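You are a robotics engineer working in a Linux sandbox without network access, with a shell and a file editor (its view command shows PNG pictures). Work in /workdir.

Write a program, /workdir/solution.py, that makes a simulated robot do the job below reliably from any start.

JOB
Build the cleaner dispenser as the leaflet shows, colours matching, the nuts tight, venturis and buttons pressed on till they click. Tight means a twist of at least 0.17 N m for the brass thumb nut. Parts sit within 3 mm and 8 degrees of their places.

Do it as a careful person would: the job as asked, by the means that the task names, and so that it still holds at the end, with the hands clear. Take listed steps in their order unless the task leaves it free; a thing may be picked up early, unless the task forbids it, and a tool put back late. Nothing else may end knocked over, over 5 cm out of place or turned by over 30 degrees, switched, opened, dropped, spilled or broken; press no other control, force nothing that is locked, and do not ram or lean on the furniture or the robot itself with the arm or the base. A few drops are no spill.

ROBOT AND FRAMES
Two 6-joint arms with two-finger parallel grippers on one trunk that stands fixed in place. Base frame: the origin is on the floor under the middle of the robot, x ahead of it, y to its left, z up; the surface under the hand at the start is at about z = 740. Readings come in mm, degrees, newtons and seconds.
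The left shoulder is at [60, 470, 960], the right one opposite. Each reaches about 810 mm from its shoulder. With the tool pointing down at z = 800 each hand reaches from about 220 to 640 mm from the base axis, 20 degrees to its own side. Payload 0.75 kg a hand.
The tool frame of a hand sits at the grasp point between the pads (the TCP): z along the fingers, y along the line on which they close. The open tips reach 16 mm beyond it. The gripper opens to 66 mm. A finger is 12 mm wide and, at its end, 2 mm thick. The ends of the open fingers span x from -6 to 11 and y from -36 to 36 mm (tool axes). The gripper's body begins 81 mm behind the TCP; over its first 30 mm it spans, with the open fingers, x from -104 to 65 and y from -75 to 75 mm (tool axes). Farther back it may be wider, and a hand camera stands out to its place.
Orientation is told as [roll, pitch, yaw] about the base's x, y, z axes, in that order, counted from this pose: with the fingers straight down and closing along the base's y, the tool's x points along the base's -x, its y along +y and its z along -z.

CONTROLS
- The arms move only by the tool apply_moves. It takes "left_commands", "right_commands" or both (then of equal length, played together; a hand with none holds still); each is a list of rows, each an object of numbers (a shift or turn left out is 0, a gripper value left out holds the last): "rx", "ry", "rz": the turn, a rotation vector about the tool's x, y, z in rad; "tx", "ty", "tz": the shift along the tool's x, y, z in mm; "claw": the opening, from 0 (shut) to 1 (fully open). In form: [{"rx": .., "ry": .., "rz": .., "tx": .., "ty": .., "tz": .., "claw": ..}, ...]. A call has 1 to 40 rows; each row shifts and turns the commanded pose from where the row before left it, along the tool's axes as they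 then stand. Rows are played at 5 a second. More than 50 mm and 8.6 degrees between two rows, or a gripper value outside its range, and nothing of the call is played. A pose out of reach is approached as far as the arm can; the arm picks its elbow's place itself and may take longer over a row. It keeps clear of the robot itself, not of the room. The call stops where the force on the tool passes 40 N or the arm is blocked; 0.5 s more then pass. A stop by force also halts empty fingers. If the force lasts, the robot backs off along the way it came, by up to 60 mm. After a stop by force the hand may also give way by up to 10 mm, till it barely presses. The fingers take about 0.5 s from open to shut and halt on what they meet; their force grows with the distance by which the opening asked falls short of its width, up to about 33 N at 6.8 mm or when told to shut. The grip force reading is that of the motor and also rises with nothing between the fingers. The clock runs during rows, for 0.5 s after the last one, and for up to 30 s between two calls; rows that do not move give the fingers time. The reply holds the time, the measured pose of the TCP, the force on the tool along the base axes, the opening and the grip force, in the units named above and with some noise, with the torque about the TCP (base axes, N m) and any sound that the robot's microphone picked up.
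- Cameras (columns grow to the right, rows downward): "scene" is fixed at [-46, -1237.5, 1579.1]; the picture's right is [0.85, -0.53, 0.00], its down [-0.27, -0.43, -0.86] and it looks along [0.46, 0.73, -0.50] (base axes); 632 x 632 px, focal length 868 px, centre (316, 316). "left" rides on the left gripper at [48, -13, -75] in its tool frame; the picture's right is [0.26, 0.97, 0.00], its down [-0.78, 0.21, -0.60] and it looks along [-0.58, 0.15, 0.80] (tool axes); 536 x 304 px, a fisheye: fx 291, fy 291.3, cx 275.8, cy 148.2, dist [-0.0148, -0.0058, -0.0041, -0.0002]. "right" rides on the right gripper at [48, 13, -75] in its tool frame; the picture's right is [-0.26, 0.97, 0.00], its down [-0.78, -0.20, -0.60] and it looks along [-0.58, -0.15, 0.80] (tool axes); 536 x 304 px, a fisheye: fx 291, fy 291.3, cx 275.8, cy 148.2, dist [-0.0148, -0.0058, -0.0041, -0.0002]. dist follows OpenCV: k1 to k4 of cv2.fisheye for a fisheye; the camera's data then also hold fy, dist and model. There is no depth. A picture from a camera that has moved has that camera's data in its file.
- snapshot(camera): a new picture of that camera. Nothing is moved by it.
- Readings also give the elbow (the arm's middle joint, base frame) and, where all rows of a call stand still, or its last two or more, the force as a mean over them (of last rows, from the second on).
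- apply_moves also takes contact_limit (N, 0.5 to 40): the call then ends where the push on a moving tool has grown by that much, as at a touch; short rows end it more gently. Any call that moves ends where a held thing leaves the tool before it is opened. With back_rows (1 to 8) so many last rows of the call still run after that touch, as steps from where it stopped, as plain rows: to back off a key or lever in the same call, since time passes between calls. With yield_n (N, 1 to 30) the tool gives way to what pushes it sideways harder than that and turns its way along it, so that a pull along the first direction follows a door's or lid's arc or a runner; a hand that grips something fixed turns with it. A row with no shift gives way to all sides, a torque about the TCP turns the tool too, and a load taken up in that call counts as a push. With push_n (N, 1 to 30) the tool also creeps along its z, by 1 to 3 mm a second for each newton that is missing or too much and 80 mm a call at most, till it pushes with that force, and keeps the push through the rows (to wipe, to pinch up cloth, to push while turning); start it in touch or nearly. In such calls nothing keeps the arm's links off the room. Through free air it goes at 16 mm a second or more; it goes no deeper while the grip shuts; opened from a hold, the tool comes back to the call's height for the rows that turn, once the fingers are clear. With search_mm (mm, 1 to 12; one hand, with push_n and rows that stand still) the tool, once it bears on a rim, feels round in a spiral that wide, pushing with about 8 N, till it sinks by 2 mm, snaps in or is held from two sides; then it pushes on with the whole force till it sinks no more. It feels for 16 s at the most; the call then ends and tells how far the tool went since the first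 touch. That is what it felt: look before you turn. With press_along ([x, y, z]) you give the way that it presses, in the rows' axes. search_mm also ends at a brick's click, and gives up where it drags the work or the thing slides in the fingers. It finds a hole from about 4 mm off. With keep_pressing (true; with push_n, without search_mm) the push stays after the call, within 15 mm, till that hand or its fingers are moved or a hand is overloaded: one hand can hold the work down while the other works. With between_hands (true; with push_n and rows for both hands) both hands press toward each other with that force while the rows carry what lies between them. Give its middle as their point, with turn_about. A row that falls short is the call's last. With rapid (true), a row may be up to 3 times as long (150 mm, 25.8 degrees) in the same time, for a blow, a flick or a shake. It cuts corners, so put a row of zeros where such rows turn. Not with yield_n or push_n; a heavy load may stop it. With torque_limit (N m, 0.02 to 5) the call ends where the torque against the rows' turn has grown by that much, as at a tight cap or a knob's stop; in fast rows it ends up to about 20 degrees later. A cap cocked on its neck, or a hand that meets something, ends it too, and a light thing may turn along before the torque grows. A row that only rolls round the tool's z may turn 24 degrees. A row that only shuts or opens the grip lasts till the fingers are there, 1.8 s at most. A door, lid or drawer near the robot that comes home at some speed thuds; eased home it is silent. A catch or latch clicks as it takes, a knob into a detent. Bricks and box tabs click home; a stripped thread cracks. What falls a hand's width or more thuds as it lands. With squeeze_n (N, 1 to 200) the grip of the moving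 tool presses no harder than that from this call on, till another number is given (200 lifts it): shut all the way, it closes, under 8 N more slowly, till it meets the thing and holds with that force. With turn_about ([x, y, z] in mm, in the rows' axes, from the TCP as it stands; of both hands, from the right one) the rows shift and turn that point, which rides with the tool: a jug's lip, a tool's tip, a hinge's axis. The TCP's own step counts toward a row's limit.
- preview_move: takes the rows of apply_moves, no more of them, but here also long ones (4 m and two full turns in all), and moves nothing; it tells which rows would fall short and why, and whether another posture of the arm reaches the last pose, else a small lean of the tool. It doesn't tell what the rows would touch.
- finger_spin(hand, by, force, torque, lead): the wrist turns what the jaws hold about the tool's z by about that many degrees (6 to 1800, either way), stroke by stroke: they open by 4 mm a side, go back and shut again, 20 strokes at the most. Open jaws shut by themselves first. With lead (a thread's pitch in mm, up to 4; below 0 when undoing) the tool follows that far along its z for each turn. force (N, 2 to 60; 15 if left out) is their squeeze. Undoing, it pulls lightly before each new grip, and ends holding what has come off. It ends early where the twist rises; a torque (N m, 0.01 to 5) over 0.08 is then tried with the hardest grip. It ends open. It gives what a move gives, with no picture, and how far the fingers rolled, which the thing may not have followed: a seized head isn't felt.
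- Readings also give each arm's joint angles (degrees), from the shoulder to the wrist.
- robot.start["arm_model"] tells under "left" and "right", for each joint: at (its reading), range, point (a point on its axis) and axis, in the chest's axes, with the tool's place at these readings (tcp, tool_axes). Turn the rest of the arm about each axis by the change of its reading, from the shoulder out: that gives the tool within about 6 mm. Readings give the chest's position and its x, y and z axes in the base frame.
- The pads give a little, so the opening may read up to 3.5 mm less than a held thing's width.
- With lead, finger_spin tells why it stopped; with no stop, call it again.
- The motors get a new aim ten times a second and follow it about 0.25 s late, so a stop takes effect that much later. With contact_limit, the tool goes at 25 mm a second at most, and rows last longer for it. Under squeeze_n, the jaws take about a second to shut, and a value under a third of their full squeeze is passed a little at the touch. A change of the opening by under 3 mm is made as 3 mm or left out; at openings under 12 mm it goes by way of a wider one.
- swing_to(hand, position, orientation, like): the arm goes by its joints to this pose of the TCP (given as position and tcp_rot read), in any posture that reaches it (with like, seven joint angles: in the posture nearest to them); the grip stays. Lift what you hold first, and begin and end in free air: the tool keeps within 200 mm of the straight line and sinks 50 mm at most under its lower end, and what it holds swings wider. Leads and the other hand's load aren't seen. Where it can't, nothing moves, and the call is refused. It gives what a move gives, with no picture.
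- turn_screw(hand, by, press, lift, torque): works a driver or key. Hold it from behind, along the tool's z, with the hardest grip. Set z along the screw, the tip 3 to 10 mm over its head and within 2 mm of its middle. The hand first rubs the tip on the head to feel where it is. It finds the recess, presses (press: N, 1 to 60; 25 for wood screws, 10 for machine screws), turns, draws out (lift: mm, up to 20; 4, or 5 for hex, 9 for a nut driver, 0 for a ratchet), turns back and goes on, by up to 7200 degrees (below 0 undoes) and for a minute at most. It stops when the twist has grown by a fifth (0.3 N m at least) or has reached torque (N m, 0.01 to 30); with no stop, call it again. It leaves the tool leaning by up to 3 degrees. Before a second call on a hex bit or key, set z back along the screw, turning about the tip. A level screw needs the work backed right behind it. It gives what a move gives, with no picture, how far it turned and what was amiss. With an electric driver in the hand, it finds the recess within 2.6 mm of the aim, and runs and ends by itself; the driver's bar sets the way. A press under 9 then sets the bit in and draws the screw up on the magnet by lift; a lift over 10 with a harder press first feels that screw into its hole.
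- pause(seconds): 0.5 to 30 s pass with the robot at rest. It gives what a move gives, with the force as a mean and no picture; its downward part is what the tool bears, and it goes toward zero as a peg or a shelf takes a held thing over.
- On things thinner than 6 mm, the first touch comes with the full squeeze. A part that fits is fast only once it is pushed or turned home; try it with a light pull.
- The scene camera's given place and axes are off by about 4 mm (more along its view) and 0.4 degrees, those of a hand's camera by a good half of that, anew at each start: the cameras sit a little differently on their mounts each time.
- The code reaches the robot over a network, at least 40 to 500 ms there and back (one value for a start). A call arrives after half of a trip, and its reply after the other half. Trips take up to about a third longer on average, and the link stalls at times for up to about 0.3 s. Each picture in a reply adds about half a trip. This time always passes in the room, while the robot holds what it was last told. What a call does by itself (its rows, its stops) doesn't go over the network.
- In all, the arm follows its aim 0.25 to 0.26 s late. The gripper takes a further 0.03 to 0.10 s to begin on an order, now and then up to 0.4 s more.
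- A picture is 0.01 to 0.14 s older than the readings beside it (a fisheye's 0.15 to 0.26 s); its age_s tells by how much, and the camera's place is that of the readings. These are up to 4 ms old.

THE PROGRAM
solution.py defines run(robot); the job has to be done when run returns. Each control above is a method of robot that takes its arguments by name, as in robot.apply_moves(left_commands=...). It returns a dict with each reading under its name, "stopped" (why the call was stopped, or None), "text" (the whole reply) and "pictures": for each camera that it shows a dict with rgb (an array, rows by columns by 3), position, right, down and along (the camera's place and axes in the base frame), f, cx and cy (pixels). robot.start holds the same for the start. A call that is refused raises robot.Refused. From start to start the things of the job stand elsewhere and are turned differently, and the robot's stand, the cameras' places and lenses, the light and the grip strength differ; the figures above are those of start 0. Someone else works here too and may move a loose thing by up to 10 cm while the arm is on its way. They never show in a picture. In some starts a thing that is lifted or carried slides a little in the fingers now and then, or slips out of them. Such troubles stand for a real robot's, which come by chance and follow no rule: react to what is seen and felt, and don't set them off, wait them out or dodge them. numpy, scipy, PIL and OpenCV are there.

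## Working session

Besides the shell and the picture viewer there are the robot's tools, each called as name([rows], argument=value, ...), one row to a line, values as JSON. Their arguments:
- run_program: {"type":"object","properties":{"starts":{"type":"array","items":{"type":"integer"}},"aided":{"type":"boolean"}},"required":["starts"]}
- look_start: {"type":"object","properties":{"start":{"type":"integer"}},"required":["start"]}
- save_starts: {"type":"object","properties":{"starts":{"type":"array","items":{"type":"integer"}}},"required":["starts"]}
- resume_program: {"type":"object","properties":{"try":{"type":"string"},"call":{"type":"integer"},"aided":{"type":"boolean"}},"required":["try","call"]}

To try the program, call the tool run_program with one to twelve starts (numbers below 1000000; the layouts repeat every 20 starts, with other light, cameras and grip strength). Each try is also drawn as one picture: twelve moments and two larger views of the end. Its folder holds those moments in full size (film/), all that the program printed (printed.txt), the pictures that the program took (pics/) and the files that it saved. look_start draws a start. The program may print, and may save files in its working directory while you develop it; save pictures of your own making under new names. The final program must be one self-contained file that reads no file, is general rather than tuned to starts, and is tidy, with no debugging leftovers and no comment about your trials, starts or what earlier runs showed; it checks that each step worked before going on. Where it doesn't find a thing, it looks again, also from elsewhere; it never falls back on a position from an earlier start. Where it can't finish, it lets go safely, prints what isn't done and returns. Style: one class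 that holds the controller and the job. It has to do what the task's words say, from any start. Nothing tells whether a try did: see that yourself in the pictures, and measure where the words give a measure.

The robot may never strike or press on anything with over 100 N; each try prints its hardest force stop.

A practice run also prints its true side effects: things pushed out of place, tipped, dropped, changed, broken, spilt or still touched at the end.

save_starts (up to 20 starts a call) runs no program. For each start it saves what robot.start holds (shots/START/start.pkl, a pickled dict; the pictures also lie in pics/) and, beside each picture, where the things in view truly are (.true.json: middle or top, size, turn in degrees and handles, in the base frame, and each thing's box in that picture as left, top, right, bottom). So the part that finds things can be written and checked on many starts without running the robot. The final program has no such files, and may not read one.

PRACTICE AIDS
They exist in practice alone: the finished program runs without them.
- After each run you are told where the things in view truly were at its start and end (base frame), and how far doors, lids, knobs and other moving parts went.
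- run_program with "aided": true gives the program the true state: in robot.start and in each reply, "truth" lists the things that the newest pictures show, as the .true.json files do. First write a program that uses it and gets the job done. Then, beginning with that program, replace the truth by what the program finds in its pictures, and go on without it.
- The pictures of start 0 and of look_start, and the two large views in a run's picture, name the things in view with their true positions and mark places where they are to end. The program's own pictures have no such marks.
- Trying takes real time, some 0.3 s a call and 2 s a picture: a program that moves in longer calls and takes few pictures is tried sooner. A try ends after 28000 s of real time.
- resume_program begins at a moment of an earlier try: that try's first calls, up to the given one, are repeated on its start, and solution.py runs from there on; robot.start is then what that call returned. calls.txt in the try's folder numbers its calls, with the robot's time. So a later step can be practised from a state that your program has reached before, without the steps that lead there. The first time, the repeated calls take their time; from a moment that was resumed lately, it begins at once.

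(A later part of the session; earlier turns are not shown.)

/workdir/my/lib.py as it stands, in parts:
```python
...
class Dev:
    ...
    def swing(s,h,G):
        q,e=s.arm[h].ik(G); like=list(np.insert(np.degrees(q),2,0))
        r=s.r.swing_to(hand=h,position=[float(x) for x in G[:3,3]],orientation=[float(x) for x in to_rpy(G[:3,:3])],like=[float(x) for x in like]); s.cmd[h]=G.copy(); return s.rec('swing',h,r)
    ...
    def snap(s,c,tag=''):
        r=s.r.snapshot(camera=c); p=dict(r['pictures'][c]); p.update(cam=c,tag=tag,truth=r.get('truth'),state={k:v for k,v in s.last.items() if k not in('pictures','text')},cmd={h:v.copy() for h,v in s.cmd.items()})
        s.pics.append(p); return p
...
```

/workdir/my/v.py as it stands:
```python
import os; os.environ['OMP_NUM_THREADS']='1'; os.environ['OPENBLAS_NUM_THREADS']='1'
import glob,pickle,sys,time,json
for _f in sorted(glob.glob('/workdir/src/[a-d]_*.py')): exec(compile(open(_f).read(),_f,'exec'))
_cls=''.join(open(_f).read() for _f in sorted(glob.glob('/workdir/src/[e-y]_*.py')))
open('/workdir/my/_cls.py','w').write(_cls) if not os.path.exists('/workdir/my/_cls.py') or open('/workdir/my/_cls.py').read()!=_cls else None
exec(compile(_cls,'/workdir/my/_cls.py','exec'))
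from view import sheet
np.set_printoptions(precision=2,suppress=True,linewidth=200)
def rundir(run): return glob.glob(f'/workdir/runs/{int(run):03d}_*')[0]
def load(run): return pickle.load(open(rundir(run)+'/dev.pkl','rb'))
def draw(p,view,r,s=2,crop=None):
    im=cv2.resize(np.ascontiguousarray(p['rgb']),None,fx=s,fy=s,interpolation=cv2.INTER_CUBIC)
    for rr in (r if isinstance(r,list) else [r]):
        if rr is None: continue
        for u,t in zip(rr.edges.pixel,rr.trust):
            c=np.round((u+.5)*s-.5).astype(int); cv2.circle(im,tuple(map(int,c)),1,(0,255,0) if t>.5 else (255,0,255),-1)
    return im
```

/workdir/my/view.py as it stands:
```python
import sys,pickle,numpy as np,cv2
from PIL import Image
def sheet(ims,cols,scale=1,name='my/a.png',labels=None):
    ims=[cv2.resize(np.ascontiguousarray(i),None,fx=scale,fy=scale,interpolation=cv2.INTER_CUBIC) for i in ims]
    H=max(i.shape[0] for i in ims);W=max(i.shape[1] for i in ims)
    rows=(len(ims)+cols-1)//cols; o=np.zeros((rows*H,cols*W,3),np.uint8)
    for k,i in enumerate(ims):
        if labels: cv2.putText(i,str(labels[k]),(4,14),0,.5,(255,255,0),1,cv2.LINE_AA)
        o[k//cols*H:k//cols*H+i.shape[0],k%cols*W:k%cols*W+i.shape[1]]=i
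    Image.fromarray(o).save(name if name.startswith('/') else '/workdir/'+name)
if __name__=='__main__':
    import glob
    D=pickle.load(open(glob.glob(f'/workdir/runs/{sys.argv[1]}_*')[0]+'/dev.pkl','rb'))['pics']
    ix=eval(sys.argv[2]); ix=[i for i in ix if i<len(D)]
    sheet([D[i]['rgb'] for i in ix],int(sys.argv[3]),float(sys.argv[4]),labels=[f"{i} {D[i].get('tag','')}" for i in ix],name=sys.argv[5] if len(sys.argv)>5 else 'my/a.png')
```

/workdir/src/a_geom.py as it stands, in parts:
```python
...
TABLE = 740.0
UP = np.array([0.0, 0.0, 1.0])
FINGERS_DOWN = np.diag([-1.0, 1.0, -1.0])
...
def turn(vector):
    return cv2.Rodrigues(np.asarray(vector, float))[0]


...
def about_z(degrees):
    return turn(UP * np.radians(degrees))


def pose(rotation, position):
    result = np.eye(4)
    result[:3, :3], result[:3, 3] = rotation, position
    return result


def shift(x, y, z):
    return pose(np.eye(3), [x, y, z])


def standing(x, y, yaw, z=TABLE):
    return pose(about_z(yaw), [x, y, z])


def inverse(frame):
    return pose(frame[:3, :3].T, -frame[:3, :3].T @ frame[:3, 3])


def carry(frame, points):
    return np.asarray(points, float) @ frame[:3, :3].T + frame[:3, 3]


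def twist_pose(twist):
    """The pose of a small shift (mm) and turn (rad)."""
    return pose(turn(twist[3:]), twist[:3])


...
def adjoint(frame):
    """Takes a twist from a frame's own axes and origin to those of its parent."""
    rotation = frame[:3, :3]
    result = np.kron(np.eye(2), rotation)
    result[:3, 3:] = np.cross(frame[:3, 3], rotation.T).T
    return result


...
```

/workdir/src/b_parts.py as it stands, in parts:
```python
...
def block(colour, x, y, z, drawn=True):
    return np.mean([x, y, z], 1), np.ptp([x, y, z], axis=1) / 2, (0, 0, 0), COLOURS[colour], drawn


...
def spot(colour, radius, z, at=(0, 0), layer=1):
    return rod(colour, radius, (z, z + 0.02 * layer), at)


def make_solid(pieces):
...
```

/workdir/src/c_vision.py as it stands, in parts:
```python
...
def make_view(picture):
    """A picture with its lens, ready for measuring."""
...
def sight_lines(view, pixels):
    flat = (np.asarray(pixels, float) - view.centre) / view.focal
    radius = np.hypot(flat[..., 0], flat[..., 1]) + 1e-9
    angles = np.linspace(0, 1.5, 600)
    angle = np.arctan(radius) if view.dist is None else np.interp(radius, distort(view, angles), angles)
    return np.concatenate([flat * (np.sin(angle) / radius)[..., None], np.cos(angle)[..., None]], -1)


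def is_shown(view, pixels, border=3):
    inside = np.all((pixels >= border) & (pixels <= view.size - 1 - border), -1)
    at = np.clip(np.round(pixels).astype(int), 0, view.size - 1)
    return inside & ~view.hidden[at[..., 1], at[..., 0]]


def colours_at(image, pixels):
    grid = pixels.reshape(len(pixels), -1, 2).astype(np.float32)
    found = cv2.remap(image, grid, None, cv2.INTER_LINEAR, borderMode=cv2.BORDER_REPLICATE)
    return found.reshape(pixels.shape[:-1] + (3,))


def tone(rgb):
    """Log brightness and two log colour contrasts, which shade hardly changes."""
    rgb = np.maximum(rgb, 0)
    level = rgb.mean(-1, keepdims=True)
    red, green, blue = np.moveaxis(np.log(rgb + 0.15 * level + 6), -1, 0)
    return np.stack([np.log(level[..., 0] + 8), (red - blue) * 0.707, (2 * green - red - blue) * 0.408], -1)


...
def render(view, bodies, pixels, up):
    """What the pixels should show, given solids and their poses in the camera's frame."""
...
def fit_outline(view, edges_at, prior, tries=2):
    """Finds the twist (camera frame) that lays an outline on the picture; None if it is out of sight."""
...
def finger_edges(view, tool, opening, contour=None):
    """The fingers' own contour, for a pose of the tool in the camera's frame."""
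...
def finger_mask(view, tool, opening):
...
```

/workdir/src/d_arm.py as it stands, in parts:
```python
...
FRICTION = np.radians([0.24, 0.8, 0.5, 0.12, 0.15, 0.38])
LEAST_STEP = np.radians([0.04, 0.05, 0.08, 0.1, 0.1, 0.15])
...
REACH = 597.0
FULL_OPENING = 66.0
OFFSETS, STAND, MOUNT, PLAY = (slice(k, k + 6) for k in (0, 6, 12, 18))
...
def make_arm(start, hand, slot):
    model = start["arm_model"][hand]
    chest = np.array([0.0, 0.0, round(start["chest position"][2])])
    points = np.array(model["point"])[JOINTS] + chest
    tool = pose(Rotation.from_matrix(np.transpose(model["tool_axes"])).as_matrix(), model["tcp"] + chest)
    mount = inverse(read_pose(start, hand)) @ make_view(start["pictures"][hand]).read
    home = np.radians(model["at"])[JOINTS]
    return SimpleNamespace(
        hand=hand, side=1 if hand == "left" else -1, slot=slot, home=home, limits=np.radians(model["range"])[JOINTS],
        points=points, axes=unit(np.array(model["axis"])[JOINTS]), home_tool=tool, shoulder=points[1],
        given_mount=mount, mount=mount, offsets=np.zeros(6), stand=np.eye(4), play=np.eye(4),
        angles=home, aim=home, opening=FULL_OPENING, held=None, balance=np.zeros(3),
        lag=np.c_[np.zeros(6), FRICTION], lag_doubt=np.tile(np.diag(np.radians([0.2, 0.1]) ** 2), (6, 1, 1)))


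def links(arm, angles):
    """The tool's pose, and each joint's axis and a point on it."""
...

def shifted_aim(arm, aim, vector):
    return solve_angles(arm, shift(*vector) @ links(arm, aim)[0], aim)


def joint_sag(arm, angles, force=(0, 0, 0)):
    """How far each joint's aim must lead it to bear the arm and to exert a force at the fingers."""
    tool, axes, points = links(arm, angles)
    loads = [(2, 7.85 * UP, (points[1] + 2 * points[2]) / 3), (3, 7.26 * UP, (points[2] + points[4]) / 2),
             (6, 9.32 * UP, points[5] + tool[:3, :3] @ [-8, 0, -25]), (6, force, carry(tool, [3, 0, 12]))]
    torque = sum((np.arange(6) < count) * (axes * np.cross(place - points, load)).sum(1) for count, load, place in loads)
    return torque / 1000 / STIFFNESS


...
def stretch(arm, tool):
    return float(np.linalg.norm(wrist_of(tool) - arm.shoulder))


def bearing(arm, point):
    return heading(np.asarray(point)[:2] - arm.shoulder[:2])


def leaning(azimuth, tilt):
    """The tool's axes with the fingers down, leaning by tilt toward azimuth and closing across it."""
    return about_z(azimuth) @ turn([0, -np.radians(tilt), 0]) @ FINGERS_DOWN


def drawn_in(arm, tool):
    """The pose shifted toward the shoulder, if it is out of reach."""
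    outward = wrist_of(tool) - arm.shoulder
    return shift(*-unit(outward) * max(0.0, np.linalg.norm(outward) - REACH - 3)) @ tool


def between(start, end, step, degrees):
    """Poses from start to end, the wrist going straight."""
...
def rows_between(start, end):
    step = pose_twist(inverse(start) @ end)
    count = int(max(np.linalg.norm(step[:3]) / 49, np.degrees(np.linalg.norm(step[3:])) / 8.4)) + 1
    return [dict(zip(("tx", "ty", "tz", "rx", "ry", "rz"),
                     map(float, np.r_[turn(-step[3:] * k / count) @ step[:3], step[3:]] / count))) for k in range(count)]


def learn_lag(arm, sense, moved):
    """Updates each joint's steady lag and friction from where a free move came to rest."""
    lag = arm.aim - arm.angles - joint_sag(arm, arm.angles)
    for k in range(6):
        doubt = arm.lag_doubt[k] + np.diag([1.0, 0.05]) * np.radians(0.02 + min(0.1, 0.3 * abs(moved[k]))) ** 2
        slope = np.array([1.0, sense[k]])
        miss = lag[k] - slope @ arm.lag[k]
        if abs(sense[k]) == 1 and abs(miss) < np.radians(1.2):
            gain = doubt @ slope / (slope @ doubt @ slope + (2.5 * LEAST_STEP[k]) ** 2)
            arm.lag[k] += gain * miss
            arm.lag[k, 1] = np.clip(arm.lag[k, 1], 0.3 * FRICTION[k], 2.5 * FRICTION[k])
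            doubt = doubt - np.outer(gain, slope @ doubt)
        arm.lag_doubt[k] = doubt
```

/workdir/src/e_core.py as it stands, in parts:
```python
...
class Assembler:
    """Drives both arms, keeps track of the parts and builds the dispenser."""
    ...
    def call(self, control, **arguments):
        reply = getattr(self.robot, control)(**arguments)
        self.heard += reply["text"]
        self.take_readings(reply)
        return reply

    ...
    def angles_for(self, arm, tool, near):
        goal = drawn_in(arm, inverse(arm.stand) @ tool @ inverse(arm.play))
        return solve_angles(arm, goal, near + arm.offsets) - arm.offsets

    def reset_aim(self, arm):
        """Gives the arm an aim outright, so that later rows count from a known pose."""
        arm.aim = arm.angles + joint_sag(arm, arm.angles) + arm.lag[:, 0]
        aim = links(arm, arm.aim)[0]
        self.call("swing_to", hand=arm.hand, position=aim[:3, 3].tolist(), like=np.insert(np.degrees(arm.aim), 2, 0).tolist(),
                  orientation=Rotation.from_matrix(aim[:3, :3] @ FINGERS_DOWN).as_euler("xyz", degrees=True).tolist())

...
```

```bash
cd /workdir
python3 - <<'E'
s=open('src/d_arm.py').read()
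a=s.index("def learn_lag")
s=s[:a]+'''def sense_of(travel):
    """Which way each joint slides; 0 where it should stay."""
    return np.sign(travel) * np.clip(np.abs(travel) / LEAST_STEP - 1, 0, 1)


def aim_for(arm, angles, sense, force=(0, 0, 0)):
    return angles + joint_sag(arm, angles, force) + arm.lag + arm.friction * sense


def raised(arm, tool, height, at):
    """A pose higher up, leaning out about a point of the tool, so that no joint sticks on the way down."""
    point = carry(tool, at)
    lean = turn(about_z(bearing(arm, point)) @ [0, -np.radians(0.13 * height), 0])
    return pose(lean, point + height * UP - lean @ point) @ tool


def viewpoint(arm, point, distance, tilt=0.0, swerve=0.0, spin=0.0, sight=26.0):
    """A tool pose within reach from which the camera sees a point between the open fingers."""
    line = np.array([-np.sin(np.radians(sight)), 0, np.cos(np.radians(sight))])
    for lean in np.arange(tilt, 50, 2.5):
        axes = leaning(bearing(arm, point) + swerve, lean) @ about_z(spin)
        tool = pose(axes, point - axes @ (distance * line + arm.mount[:3, 3] * [1, 0, 1]))
        if stretch(arm, tool) <= REACH - 5:
            break
    return drawn_in(arm, tool)


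'''
s=s.replace("lag=np.c_[np.zeros(6), FRICTION], lag_doubt=np.tile(np.diag(np.radians([0.2, 0.1]) ** 2), (6, 1, 1)))","\n        lag=np.radians([0, 0.5, 0.1, 0, 0, 0]), friction=FRICTION.copy())").replace("balance=np.zeros(3),\n        \n","balance=np.zeros(3),\n")
s=s.replace("given_mount=mount, mount=mount","mount=mount")
a=s.index("def shifted_aim"); b=s.index("def joint_sag"); s=s[:a]+s[b:]
open('src/d_arm.py','w').write(s)
s=open('src/e_core.py').read()
a=s.index("    def reset_aim")
s=s[:a]+'''    def swing(self, arm, aim):
        """Gives the joints an aim outright, which is more exact than rows are."""
        frame = links(arm, aim)[0]
        angles = Rotation.from_matrix(frame[:3, :3] @ FINGERS_DOWN).as_euler("xyz", degrees=True)
        stopped = self.call("swing_to", hand=arm.hand, position=frame[:3, 3].tolist(), orientation=angles.tolist(),
                            like=np.insert(np.degrees(aim), 2, 0).tolist())["stopped"]
        self.call("pause", seconds=0.5)
        arm.aim = arm.angles if stopped else aim
        return stopped

    def play_aims(self, arm, aims, rest=1, opening=None, **options):
        """Plays joint aims as rows. Tells why the call stopped, or None."""
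        frames = [links(arm, aim)[0] for aim in [arm.aim] + aims]
        rows = [row for start, end in zip(frames, frames[1:]) for row in rows_between(start, end)]
        rows += [{"tx": 0.0} for _ in range(rest)]
        if opening is not None:
            rows[0]["claw"] = float(np.clip(opening / FULL_OPENING, 0, 1))
        for first in range(0, len(rows), 40):
            reply = self.call("apply_moves", **{arm.hand + "_commands": rows[first:first + 40]}, **options)
            if reply["stopped"] or "out of reach" in reply["text"]:
                arm.aim = arm.angles
                return reply["stopped"] or "out of reach"
        arm.aim = aims[-1] if aims else arm.aim
        return None

    def glide(self, arm, *waypoints, step=30.0, force=(0, 0, 0), **options):
        """Takes the tool through true poses, leading each joint by its sag, its friction and the force to exert."""
        corners, angles, aims = (self.tool(arm),) + waypoints, arm.angles, []
        paths = [between(start, end, step, 7.0) for start, end in zip(corners, corners[1:])]
        paths[-1][-1:] = between(([corners[-2]] + paths[-1])[-2], corners[-1], step / 3, 2.5)
        for path in paths:
            steps = [angles]
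            for tool in path:
                steps.append(self.angles_for(arm, tool, steps[-1]))
            for k, angles in enumerate(steps):
                sense = sense_of(steps[min(k + 2, len(path))] - steps[max(0, min(k - 1, len(path) - 3))])
                aims.append(aim_for(arm, angles, sense, force) if k else aim_for(arm, angles, 0.7 * sense))
        return self.play_aims(arm, aims, **options)

    def settle(self, arm, goal, learning=0.0, force=(0, 0, 0)):
        """Goes a short way to a true pose; in free air, the lag of the joints is learnt from what is missed."""
        angles = self.angles_for(arm, goal, arm.angles)
        sense = sense_of(angles - arm.angles)
        stopped = self.swing(arm, aim_for(arm, angles, sense, force))
        missed = angles - arm.angles
        if not stopped and np.abs(missed).max() < np.radians(3):
            missed = learning * missed * (np.abs(sense) == 1)
            arm.lag = arm.lag + 0.88 * missed
            arm.friction = np.clip(arm.friction + 0.12 * missed * sense, 0.6 * FRICTION, 1.6 * FRICTION)
        return stopped

    def miss(self, arm, goal, at):
        return carry(goal, at) - carry(self.tool(arm), at)

    def lead_in(self, arm, goal, at):
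        """The pose from which every joint slides to the goal."""
        angles = self.angles_for(arm, raised(arm, goal, 10, at), arm.angles) - np.radians([0.4, 0, 0, 0.45, 0, 0.6])
        return arm.stand @ links(arm, angles + arm.offsets)[0] @ arm.play

    def align(self, arm, goal, at, within=0.45, attempts=6):
        """Comes down to a pose again and again, till a point of the tool is where it should be."""
        for attempt in range(attempts):
            self.glide(arm, self.lead_in(arm, goal, at))
            self.settle(arm, goal, learning=0.55 if attempt else 0.9)
            if np.linalg.norm(self.miss(arm, goal, at) * [1, 1, 0.3]) <= within * (1 + 0.15 * attempt):
                break

    def set_fingers(self, arm, opening, **options):
        return self.play_aims(arm, [], rest=4, opening=opening, **options)

'''
open('src/e_core.py','w').write(s)
E
cat > src/f_sense.py <<'E'
    # ------------------------------------------------------------ keeping track

    def place_of(self, thing):
        """The pose of a thing, or of the tool of an arm, in the base frame."""
        if thing is None:
            return np.eye(4)
        return self.tool(thing) if hasattr(thing, "hand") else self.place_of(thing.holder) @ thing.frame

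    def slopes_of(self, thing):
        """How a thing or a tool moves in the base frame with each of the unknowns."""
        slopes = np.zeros((6, len(self.doubt)))
        if thing is None:
            return slopes
        own = slopes[:, thing.slot:]
        if hasattr(thing, "hand"):
            _, axes, points = links(thing, thing.angles + thing.offsets)
            own[:, OFFSETS] = np.vstack([np.cross(points, axes).T, axes.T])
            own[:, STAND], own[:, PLAY] = adjoint(shift(*thing.shoulder)), adjoint(self.tool(thing))
            return slopes
        own[:, :6] = adjoint(self.place_of(thing.holder) @ shift(*thing.frame[:3, 3]))
        return slopes + self.slopes_of(thing.holder)

    def camera(self, arm):
        return self.tool(arm) @ arm.mount

    def put_down(self, thing, holder, frame, spread, about=None):
        """Notes where a thing is on its holder, and how unsure that is (mm and degrees, about a point)."""
        if thing.slot is None:
            thing.slot, self.doubt = len(self.doubt), np.pad(self.doubt, (0, 6))
            self.things.append(thing)
        thing.holder, thing.frame = holder, frame
        own = slice(thing.slot, thing.slot + 6)
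        lever = adjoint(shift(*(np.zeros(3) if about is None else about - frame[:3, 3])))
        self.doubt[own] = self.doubt[:, own] = 0
        self.doubt[own, own] = lever @ variances(spread) @ lever.T

    def loosen(self, thing, spread):
        own = slice(thing.slot, thing.slot + 6)
        self.doubt[own, own] += variances(spread)

    def correct(self, change):
        for arm in self.arms:
            own = change[arm.slot:]
            arm.offsets = arm.offsets + own[OFFSETS]
            arm.stand = shift(*arm.shoulder) @ twist_pose(own[STAND]) @ shift(*-arm.shoulder) @ arm.stand
            arm.mount, arm.play = arm.mount @ twist_pose(own[MOUNT]), arm.play @ twist_pose(own[PLAY])
        for thing in self.things:
            own = change[thing.slot:]
            thing.frame = pose(turn(own[3:6]) @ thing.frame[:3, :3], thing.frame[:3, 3] + own[:3])

    def absorb(self, slopes, prior, result, keep_doubt=False):
        """Takes a fitted outline into the estimate of the arms and the things."""
        shared = self.doubt @ slopes.T
        self.correct(shared @ np.linalg.solve(prior, result.twist))
        if not keep_doubt:
            self.doubt -= shared @ np.linalg.solve(np.eye(6) + result.information @ prior, result.information) @ shared.T
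            self.doubt = (self.doubt + self.doubt.T) / 2

    # ------------------------------------------------------------ looking

    def look(self, arm):
        """A picture of the hand's camera, its fingers masked and its colours balanced on the table's."""
        view = make_view(self.call("snapshot", camera=arm.hand)["pictures"][arm.hand])
        view.arm, view.hidden = arm, finger_mask(view, inverse(arm.mount), arm.opening)
        pixels = np.mgrid[8:view.size[0] - 8:12, 8:view.size[1] - 8:12].reshape(2, -1).T.astype(float)
        ground = self.on_level(view, pixels, TABLE)
        bare = is_shown(view, pixels) & (render(view, self.bodies(view), pixels, UP)[1] < 0) & on_table(ground)
        if bare.sum() > 40:
            arm.balance = np.median(tone(colours_at(view.rgb, pixels[bare])), 0) - tone(np.array(COLOURS["table"]))
        view.balance = arm.balance
        return view

    def on_level(self, view, pixels, height):
        """Where the sight lines of pixels meet a level plane."""
        camera = self.camera(view.arm)
        lines = sight_lines(view, pixels) @ camera[:3, :3].T
        return camera[:3, 3] + lines * (camera[2, 3] - height) / np.maximum(-lines[..., 2:], 1e-3)

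    def bodies(self, view):
        from_base = inverse(self.camera(view.arm))
        return [(thing.solid, from_base @ self.place_of(thing)) for thing in self.things]

    def sight_slopes(self, view, thing):
        """How a thing moves before the camera with each of the unknowns."""
        slopes = adjoint(inverse(self.camera(view.arm))) @ (self.slopes_of(thing) - self.slopes_of(view.arm))
        slopes[:, view.arm.slot:][:, MOUNT] -= np.eye(6)
        return slopes

    def measure(self, view, thing, least=0.4):
        """Fits a thing's outline in a picture and learns from it. Gives the fit, or None if it was not seen."""
        number = [other is thing for other in self.things].index(True)
        for first in (True, False):
            bodies, slopes = self.bodies(view), self.sight_slopes(view, thing)
            lever = adjoint(bodies[number][1] @ shift(*thing.solid.middle))
            prior = slopes @ self.doubt @ slopes.T + lever @ variances(PICTURE_NOISE) @ lever.T
            result = fit(view, bodies, [number], self.camera(view.arm)[2, :3], prior)
            if result is None or result.quality < least or result.support < 9 or result.surprise > 40:
                return None
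            again = first and np.linalg.norm(np.linalg.solve(lever, result.twist) * [1, 1, 1, 200, 200, 200]) > 6
            self.absorb(slopes, prior, result, keep_doubt=again)
            if not again:
                return result

    def measure_fingers(self, view):
        """Learns from the fingers' outline how the camera sits on the hand."""
        arm, hidden = view.arm, view.hidden
        slopes = np.zeros((6, len(self.doubt)))
        slopes[:, arm.slot:][:, MOUNT] = -np.eye(6)
        prior = slopes @ self.doubt @ slopes.T + variances([0.1] * 3 + [0.03] * 3)
        view.hidden = np.zeros_like(hidden)
        result = fit_outline(view, lambda move: finger_edges(view, move @ inverse(arm.mount), arm.opening), prior)
        if result is not None and result.quality > 0.4:
            self.absorb(slopes, prior, result)
        view.hidden = finger_mask(view, inverse(arm.mount), arm.opening)
        return result

E
cat >> src/a_geom.py <<'E'
def variances(spread):
    """The covariance of a twist whose parts are unsure by so many mm and degrees."""
    return np.diag(np.r_[spread[:3], np.radians(spread[3:])] ** 2)


def on_table(points):
    return (points[..., 0] > 190) & (points[..., 0] < 770) & (points[..., 1] > -650) & (points[..., 1] < 450)


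E
sed -i 's/^FINGERS_DOWN = .*/&\nPICTURE_NOISE = [0.12, 0.12, 0.12, 0.06, 0.06, 0.06]/' src/a_geom.py
cat > my/models.py <<'E'
from v import *
CH=dict(th=6.,wall=27.,wy=84.5,vy=47.,pitch=68.,vr=19.,vh=38.,ring=14.6,bore=12.5,sx=110.,pr=8.7,ph=38.,sr=2.95,sh=63.,pipe=7.9,pz=16.,c1=11.2,c2=-28.7,g1=7.6,g2=6.7,ct=3.,cl=3.25,chh=21.,ly=-69.9,lw=28.65,lh=9.,hw=135.,fy=-83.,br=11.,b0=-151.,b1=-135.5,rr=18.5)
def chassis(P):
    p=SimpleNamespace(**P)
    o=[block('steel',(-p.hw,p.hw),(p.fy,87),(3,p.th),False),block('wall',(-p.hw,p.hw),(p.wy,87),(p.th,p.wall),False),
       rod('grey',p.pipe,(p.b1,p.sx),(p.vy,p.pz),0),rod('brass',p.br,(p.b0,p.b1),(p.vy,p.pz),0)]
    for k,c in zip((-1,0,1),('red','blue','green')):
        x=k*p.pitch
        o+=[rod('grey',p.vr,(p.th,p.vh),(x,p.vy)),spot(c,p.rr,p.vh,(x,p.vy)),spot('grey',p.ring,p.vh,(x,p.vy),2),spot('hole',p.bore,p.vh,(x,p.vy),3),
            block(c,(x-p.lw,x+p.lw),(p.ly-p.lh,p.ly+p.lh),(p.th,p.th+.05))]
        for y,g in((p.c1,p.g1),(p.c2,p.g2)):
            for s in(-1,1): o.append(block('black',(x+s*g,x+s*(g+p.ct)),(y-p.cl,y+p.cl),(p.th,p.chh)))
    for s in(-1,1): o+=[rod('grey',p.pr,(p.th,p.ph),(s*p.sx,p.vy)),rod('stud',p.sr,(p.ph,p.sh),(s*p.sx,p.vy))]
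    return make_solid(o)
VE=dict(w=10.,l=16.,h=20.,pr=8.,ph=32.,hr=4.3,py=0.,az=10.,s1=32.,sr=6.8,b1=-49.,br=6.2)
def venturi(P,c=None):
    p=SimpleNamespace(**P)
    return make_solid([block('white',(-p.w,p.w),(-p.l,p.l),(0,p.h)),rod('white',p.pr,(p.h,p.ph),(0,p.py)),spot('port',p.hr,p.ph,(0,p.py)),rod('white',p.sr,(p.l,p.s1),(0,p.az),1),rod('white',p.br,(p.b1,-p.l),(0,p.az),1)])
PI=dict(r=12.,h=18.,sr=4.7,sh=60.)
def piston(P,c):
    p=SimpleNamespace(**P); return make_solid([rod(c,p.r,(0,p.h)),rod(c,p.sr,(p.h,p.sh))])
TI=dict(r=7.5,z0=11.,z1=21.,nr=3.8,h=31.,sr=3.8)
def tip(P,c):
    p=SimpleNamespace(**P); return make_solid([rod(c,p.sr,(0,p.z0)),rod(c,p.r,(p.z0,p.z1)),rod(c,p.nr,(p.z1,p.h))])
BU=dict(r=15.5,h=18.)
def button(P,c): return make_solid([rod(c,P['r'],(0,P['h']))])
NU=dict(r=11.5,h=14.,hr=3.2)
def nut(P,c=None): return make_solid([rod('brass',P['r'],(0,P['h'])),spot('hole',P['hr'],P['h'])])
SP=dict(r=8.,h=22.,hr=6.3)
def spring(P,c=None): return make_solid([rod('wire',P['r'],(0,P['h']))])
CO=dict(l=126.,w=26.,h=15.,hr=5.8,sr=3.8)
def cover(P,c=None):
    p=SimpleNamespace(**P); return make_solid([block('black',(-p.l,p.l),(-p.w,p.w),(0,p.h))]+[spot('hole',p.hr,p.h,(x,0)) for x in(-68,0,68)]+[spot('hole',p.sr,p.h,(x,0)) for x in(-110,110)])
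RA=dict(l=60.,w=15.,h=14.)
def rack(P,c=None): return make_solid([block('black',(-P['l'],P['l']),(-P['w'],P['w']),(0,P['h']))])
MODELS=dict(chassis=(lambda P,c=None:chassis(P),CH),venturi=(venturi,VE),piston=(piston,PI),tip=(tip,TI),button=(button,BU),nut=(nut,NU),spring=(spring,SP),cover=(cover,CO),rack=(rack,RA))
E
cat > solution.py <<'E'
import sys; sys.path.insert(0,'/workdir/my')
from models import *
import copy
def run(robot):
    J=Assembler(robot); pics=[]
    def thing(kind,c,x,y,yaw,z=TABLE,sp=[4,4,.1,.05,.05,3]):
        t=SimpleNamespace(kind=kind,colour=c,solid=MODELS[kind][0](MODELS[kind][1],c),slot=None); J.put_down(t,None,standing(x,y,yaw,z),sp); return t
    ch=thing('chassis',None,*carry(standing(520,-13,-81),[8,-2,0])[:2],-81,sp=[.5,.5,.1,.05,.05,.4])
    def shot(arm,G,tag,ts):
        J.glide(arm,G,rest=3); p=robot.snapshot(camera=arm.hand)['pictures'][arm.hand]; v=J.look(arm); rs=[]
        if tag=='cal': r=J.measure_fingers(v); rs.append(r)
        for t in ts: rs.append(J.measure(v,t))
        if tag=='cal': print(arm.hand[0],[None if r is None else (round(r.quality,2),round(r.surprise,1)) for r in rs],np.degrees(arm.offsets),v.balance)
        pics.append(dict(p,cam=arm.hand,tag=tag,C=J.camera(arm),mount=arm.mount,opening=arm.opening,balance=v.balance,angles=arm.angles))
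    park=lambda a:J.glide(a,pose(leaning(0,0),[300,a.side*420,960]))
    for a in J.arms: J.swing(a,aim_for(a,a.angles,0)); park(a)
    P=lambda *x:np.array(x,float)
    for a in J.arms:
        c=ch.frame[:3,3]+[0,0,20]
        for d,tilt,sw,spin in((300,5,0,0),(240,10,a.side*35,0),(220,25,a.side*-15,35),(200,15,a.side*25,-45),(170,30,a.side*40,0),(280,0,a.side*20,40)):
            shot(a,viewpoint(a,c,d,tilt,sw,spin),'cal',[ch])
        pts=[(400,100),(400,260),(520,180),(520,330),(660,180),(660,320)] if a.side>0 else [(380,-180),(380,-360),(520,-200),(520,-380),(660,-300),(660,-470)]
        for x,y in pts: shot(a,viewpoint(a,P(x,y,750),260,0,0),'survey',[ch])
        L=[('venturi',462,236),('piston',558,241),('tip',699,296)] if a.side>0 else [('spring',376,-225),('button',510,-384),('nut',599,-371),('cover',693,-371)]
        for n,x,y in L:
            for d,tilt,sw,spin in((150,-10,0,0),(150,20,35,0),(160,25,-35,0),(170,5,0,70)):
                G=viewpoint(a,P(x,y,765),d+30*(n=='piston'),tilt,sw,spin,22); G[2,3]=max(G[2,3],830); shot(a,drawn_in(a,G),n,[])
        if a.side<0:
            for y in (80,-100): shot(a,viewpoint(a,P(730,y,900),260,45,-25,sight=26),'leaflet',[])
        park(a)
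    pickle.dump(dict(pics=pics,start=robot.start),open('dev.pkl','wb'))
E
```

```text
(no output)
```

run_program(starts=[4], aided=true)

```text
start 4: the program ran to its end; ended at 281 s after 170 calls; force stops 0; side effects: none; picture: runs/018_start4/film.png
truly, at the start (base frame, mm): dispenser chassis middle [520.0, -13.0, 771.0], turned -81.0 degrees; red piston middle [558.0, 241.0, 770.0], turned 121.0 degrees; yellow metering tip middle [705.0, 256.0, 758.0], turned 99.0 degrees; return spring middle [463.0, -244.0, 751.0], turned 70.0 degrees; blue piston middle [611.0, 349.0, 770.0], turned 93.0 degrees; purple metering tip middle [693.0, 335.0, 758.0], turned 99.0 degrees; return spring middle [376.0, -225.0, 751.0], turned 54.0 degrees; green piston middle [618.0, 216.0, 770.0], turned 65.0 degrees; orange metering tip middle [699.0, 296.0, 758.0], turned 99.0 degrees; return spring middle [384.0, -339.0, 751.0], turned 129.0 degrees; valve cover middle [693.0, -371.0, 747.0], turned -82.0 degrees; venturi middle [359.0, 134.0, 756.0], turned -51.0 degrees; red push button middle [510.0, -384.0, 749.0], turned 101.0 degrees; venturi middle [462.0, 236.0, 756.0], turned -111.0 degrees; blue push button middle [597.0, -285.0, 749.0], turned 76.0 degrees; venturi middle [503.0, 306.0, 756.0], turned -84.0 degrees
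truly, at the end (base frame, mm): dispenser chassis middle [520.0, -13.0, 771.0], turned -81.0 degrees; red piston middle [558.0, 241.0, 770.0], turned 121.0 degrees; yellow metering tip middle [705.0, 256.0, 758.0], turned 99.0 degrees; return spring middle [463.0, -244.0, 751.0], turned 70.0 degrees; blue piston middle [611.0, 349.0, 770.0], turned 93.0 degrees; purple metering tip middle [693.0, 335.0, 758.0], turned 99.0 degrees; return spring middle [376.0, -225.0, 751.0], turned 54.0 degrees; green piston middle [618.0, 216.0, 770.0], turned 65.0 degrees; orange metering tip middle [699.0, 296.0, 758.0], turned 99.0 degrees; return spring middle [384.0, -339.0, 751.0], turned 129.0 degrees; valve cover middle [693.0, -371.0, 747.0], turned -82.0 degrees; red push button middle [510.0, -384.0, 749.0], turned 101.0 degrees; venturi middle [462.0, 236.0, 756.0], turned -111.0 degrees; blue push button middle [597.0, -285.0, 749.0], turned 76.0 degrees; venturi middle [503.0, 306.0, 756.0], turned -84.0 degrees; green push button middle [420.0, -221.0, 749.0], turned 85.0 degrees
l [(0.84, 3.4), (0.78, 0.1)] [-0.41 -0.33  0.74  1.58 -1.24 -3.04] [-0.    0.08 -0.01]
l [(0.73, 0.1), (0.81, 0.5)] [-0.41 -0.52  1.16  1.64 -1.56 -2.98] [ 0.14  0.08 -0.01]
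l [(0.82, 0.0), (0.78, 1.4)] [-0.39 -0.32  0.74  1.57 -1.36 -3.15] [ 0.14  0.08 -0.01]
l [(0.72, 0.0), (0.77, 0.8)] [-0.42 -0.28  0.64  1.58 -1.28 -3.21] [ 0.09  0.09 -0.01]
l [(0.68, 0.0), (0.76, 0.2)] [-0.4  -0.28  0.66  1.57 -1.32 -3.13] [ 0.1   0.08 -0.01]
l [(0.8, 0.0), (0.76, 0.3)] [-0.4  -0.27  0.64  1.55 -1.3  -3.13] [ 0.12  0.08 -0.01]
r [(0.8, 3.6), (0.8, 0.0)] [ 1.02  0.42 -0.34 -2.51 -0.57 -3.8 ] [0.12 0.08 0.01]
r [(0.76, 0.1), (0.78, 0.7)] [ 1.12  0.36 -0.21 -2.66 -0.76 -3.65] [0.04 0.08 0.01]
r [(0.77, 0.0), (0.77, 0.8)] [ 1.09  0.13  0.29 -2.66 -1.17 -3.74] [0.09 0.08 0.01]
r [(0.8, 0.1), (0.72, 0.2)] [ 1.07  0.14  0.25 -2.65 -1.14 -3.77] [0.1  0.08 0.  ]
r [(0.71, 0.1), (0.78, 2.3)] [ 1.07  0.24  0.07 -2.65 -1.01 -3.8 ] [0.09 0.08 0.01]
r [(0.79, 0.0), (0.82, 0.3)] [ 1.07  0.23  0.12 -2.66 -1.04 -3.79] [0.07 0.08 0.01]
```

```bash
cd /workdir; ls; wc -l src/* my/*.py
```

```text
my
pics
runs
shots
solution.py
src
start0
   95 src/a_geom.py
   38 src/b_parts.py
  313 src/c_vision.py
  132 src/d_arm.py
  119 src/e_core.py
  116 src/f_sense.py
  235 my/_cls.py
   39 my/ba.py
   32 my/cam.py
   86 my/lib.py
   36 my/models.py
   10 my/sheet.py
   17 my/t1.py
    5 my/t10.py
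   12 my/t11.py
    3 my/t12.py
    7 my/t13.py
   21 my/t14.py
    6 my/t15.py
    5 my/t2.py
   19 my/t3.py
   37 my/t4.py
   37 my/t4b.py
   15 my/t5.py
   11 my/t6.py
   42 my/t7.py
   18 my/t8.py
   20 my/t9.py
   20 my/truth.py
   17 my/v.py
   15 my/view.py
 1578 total
```

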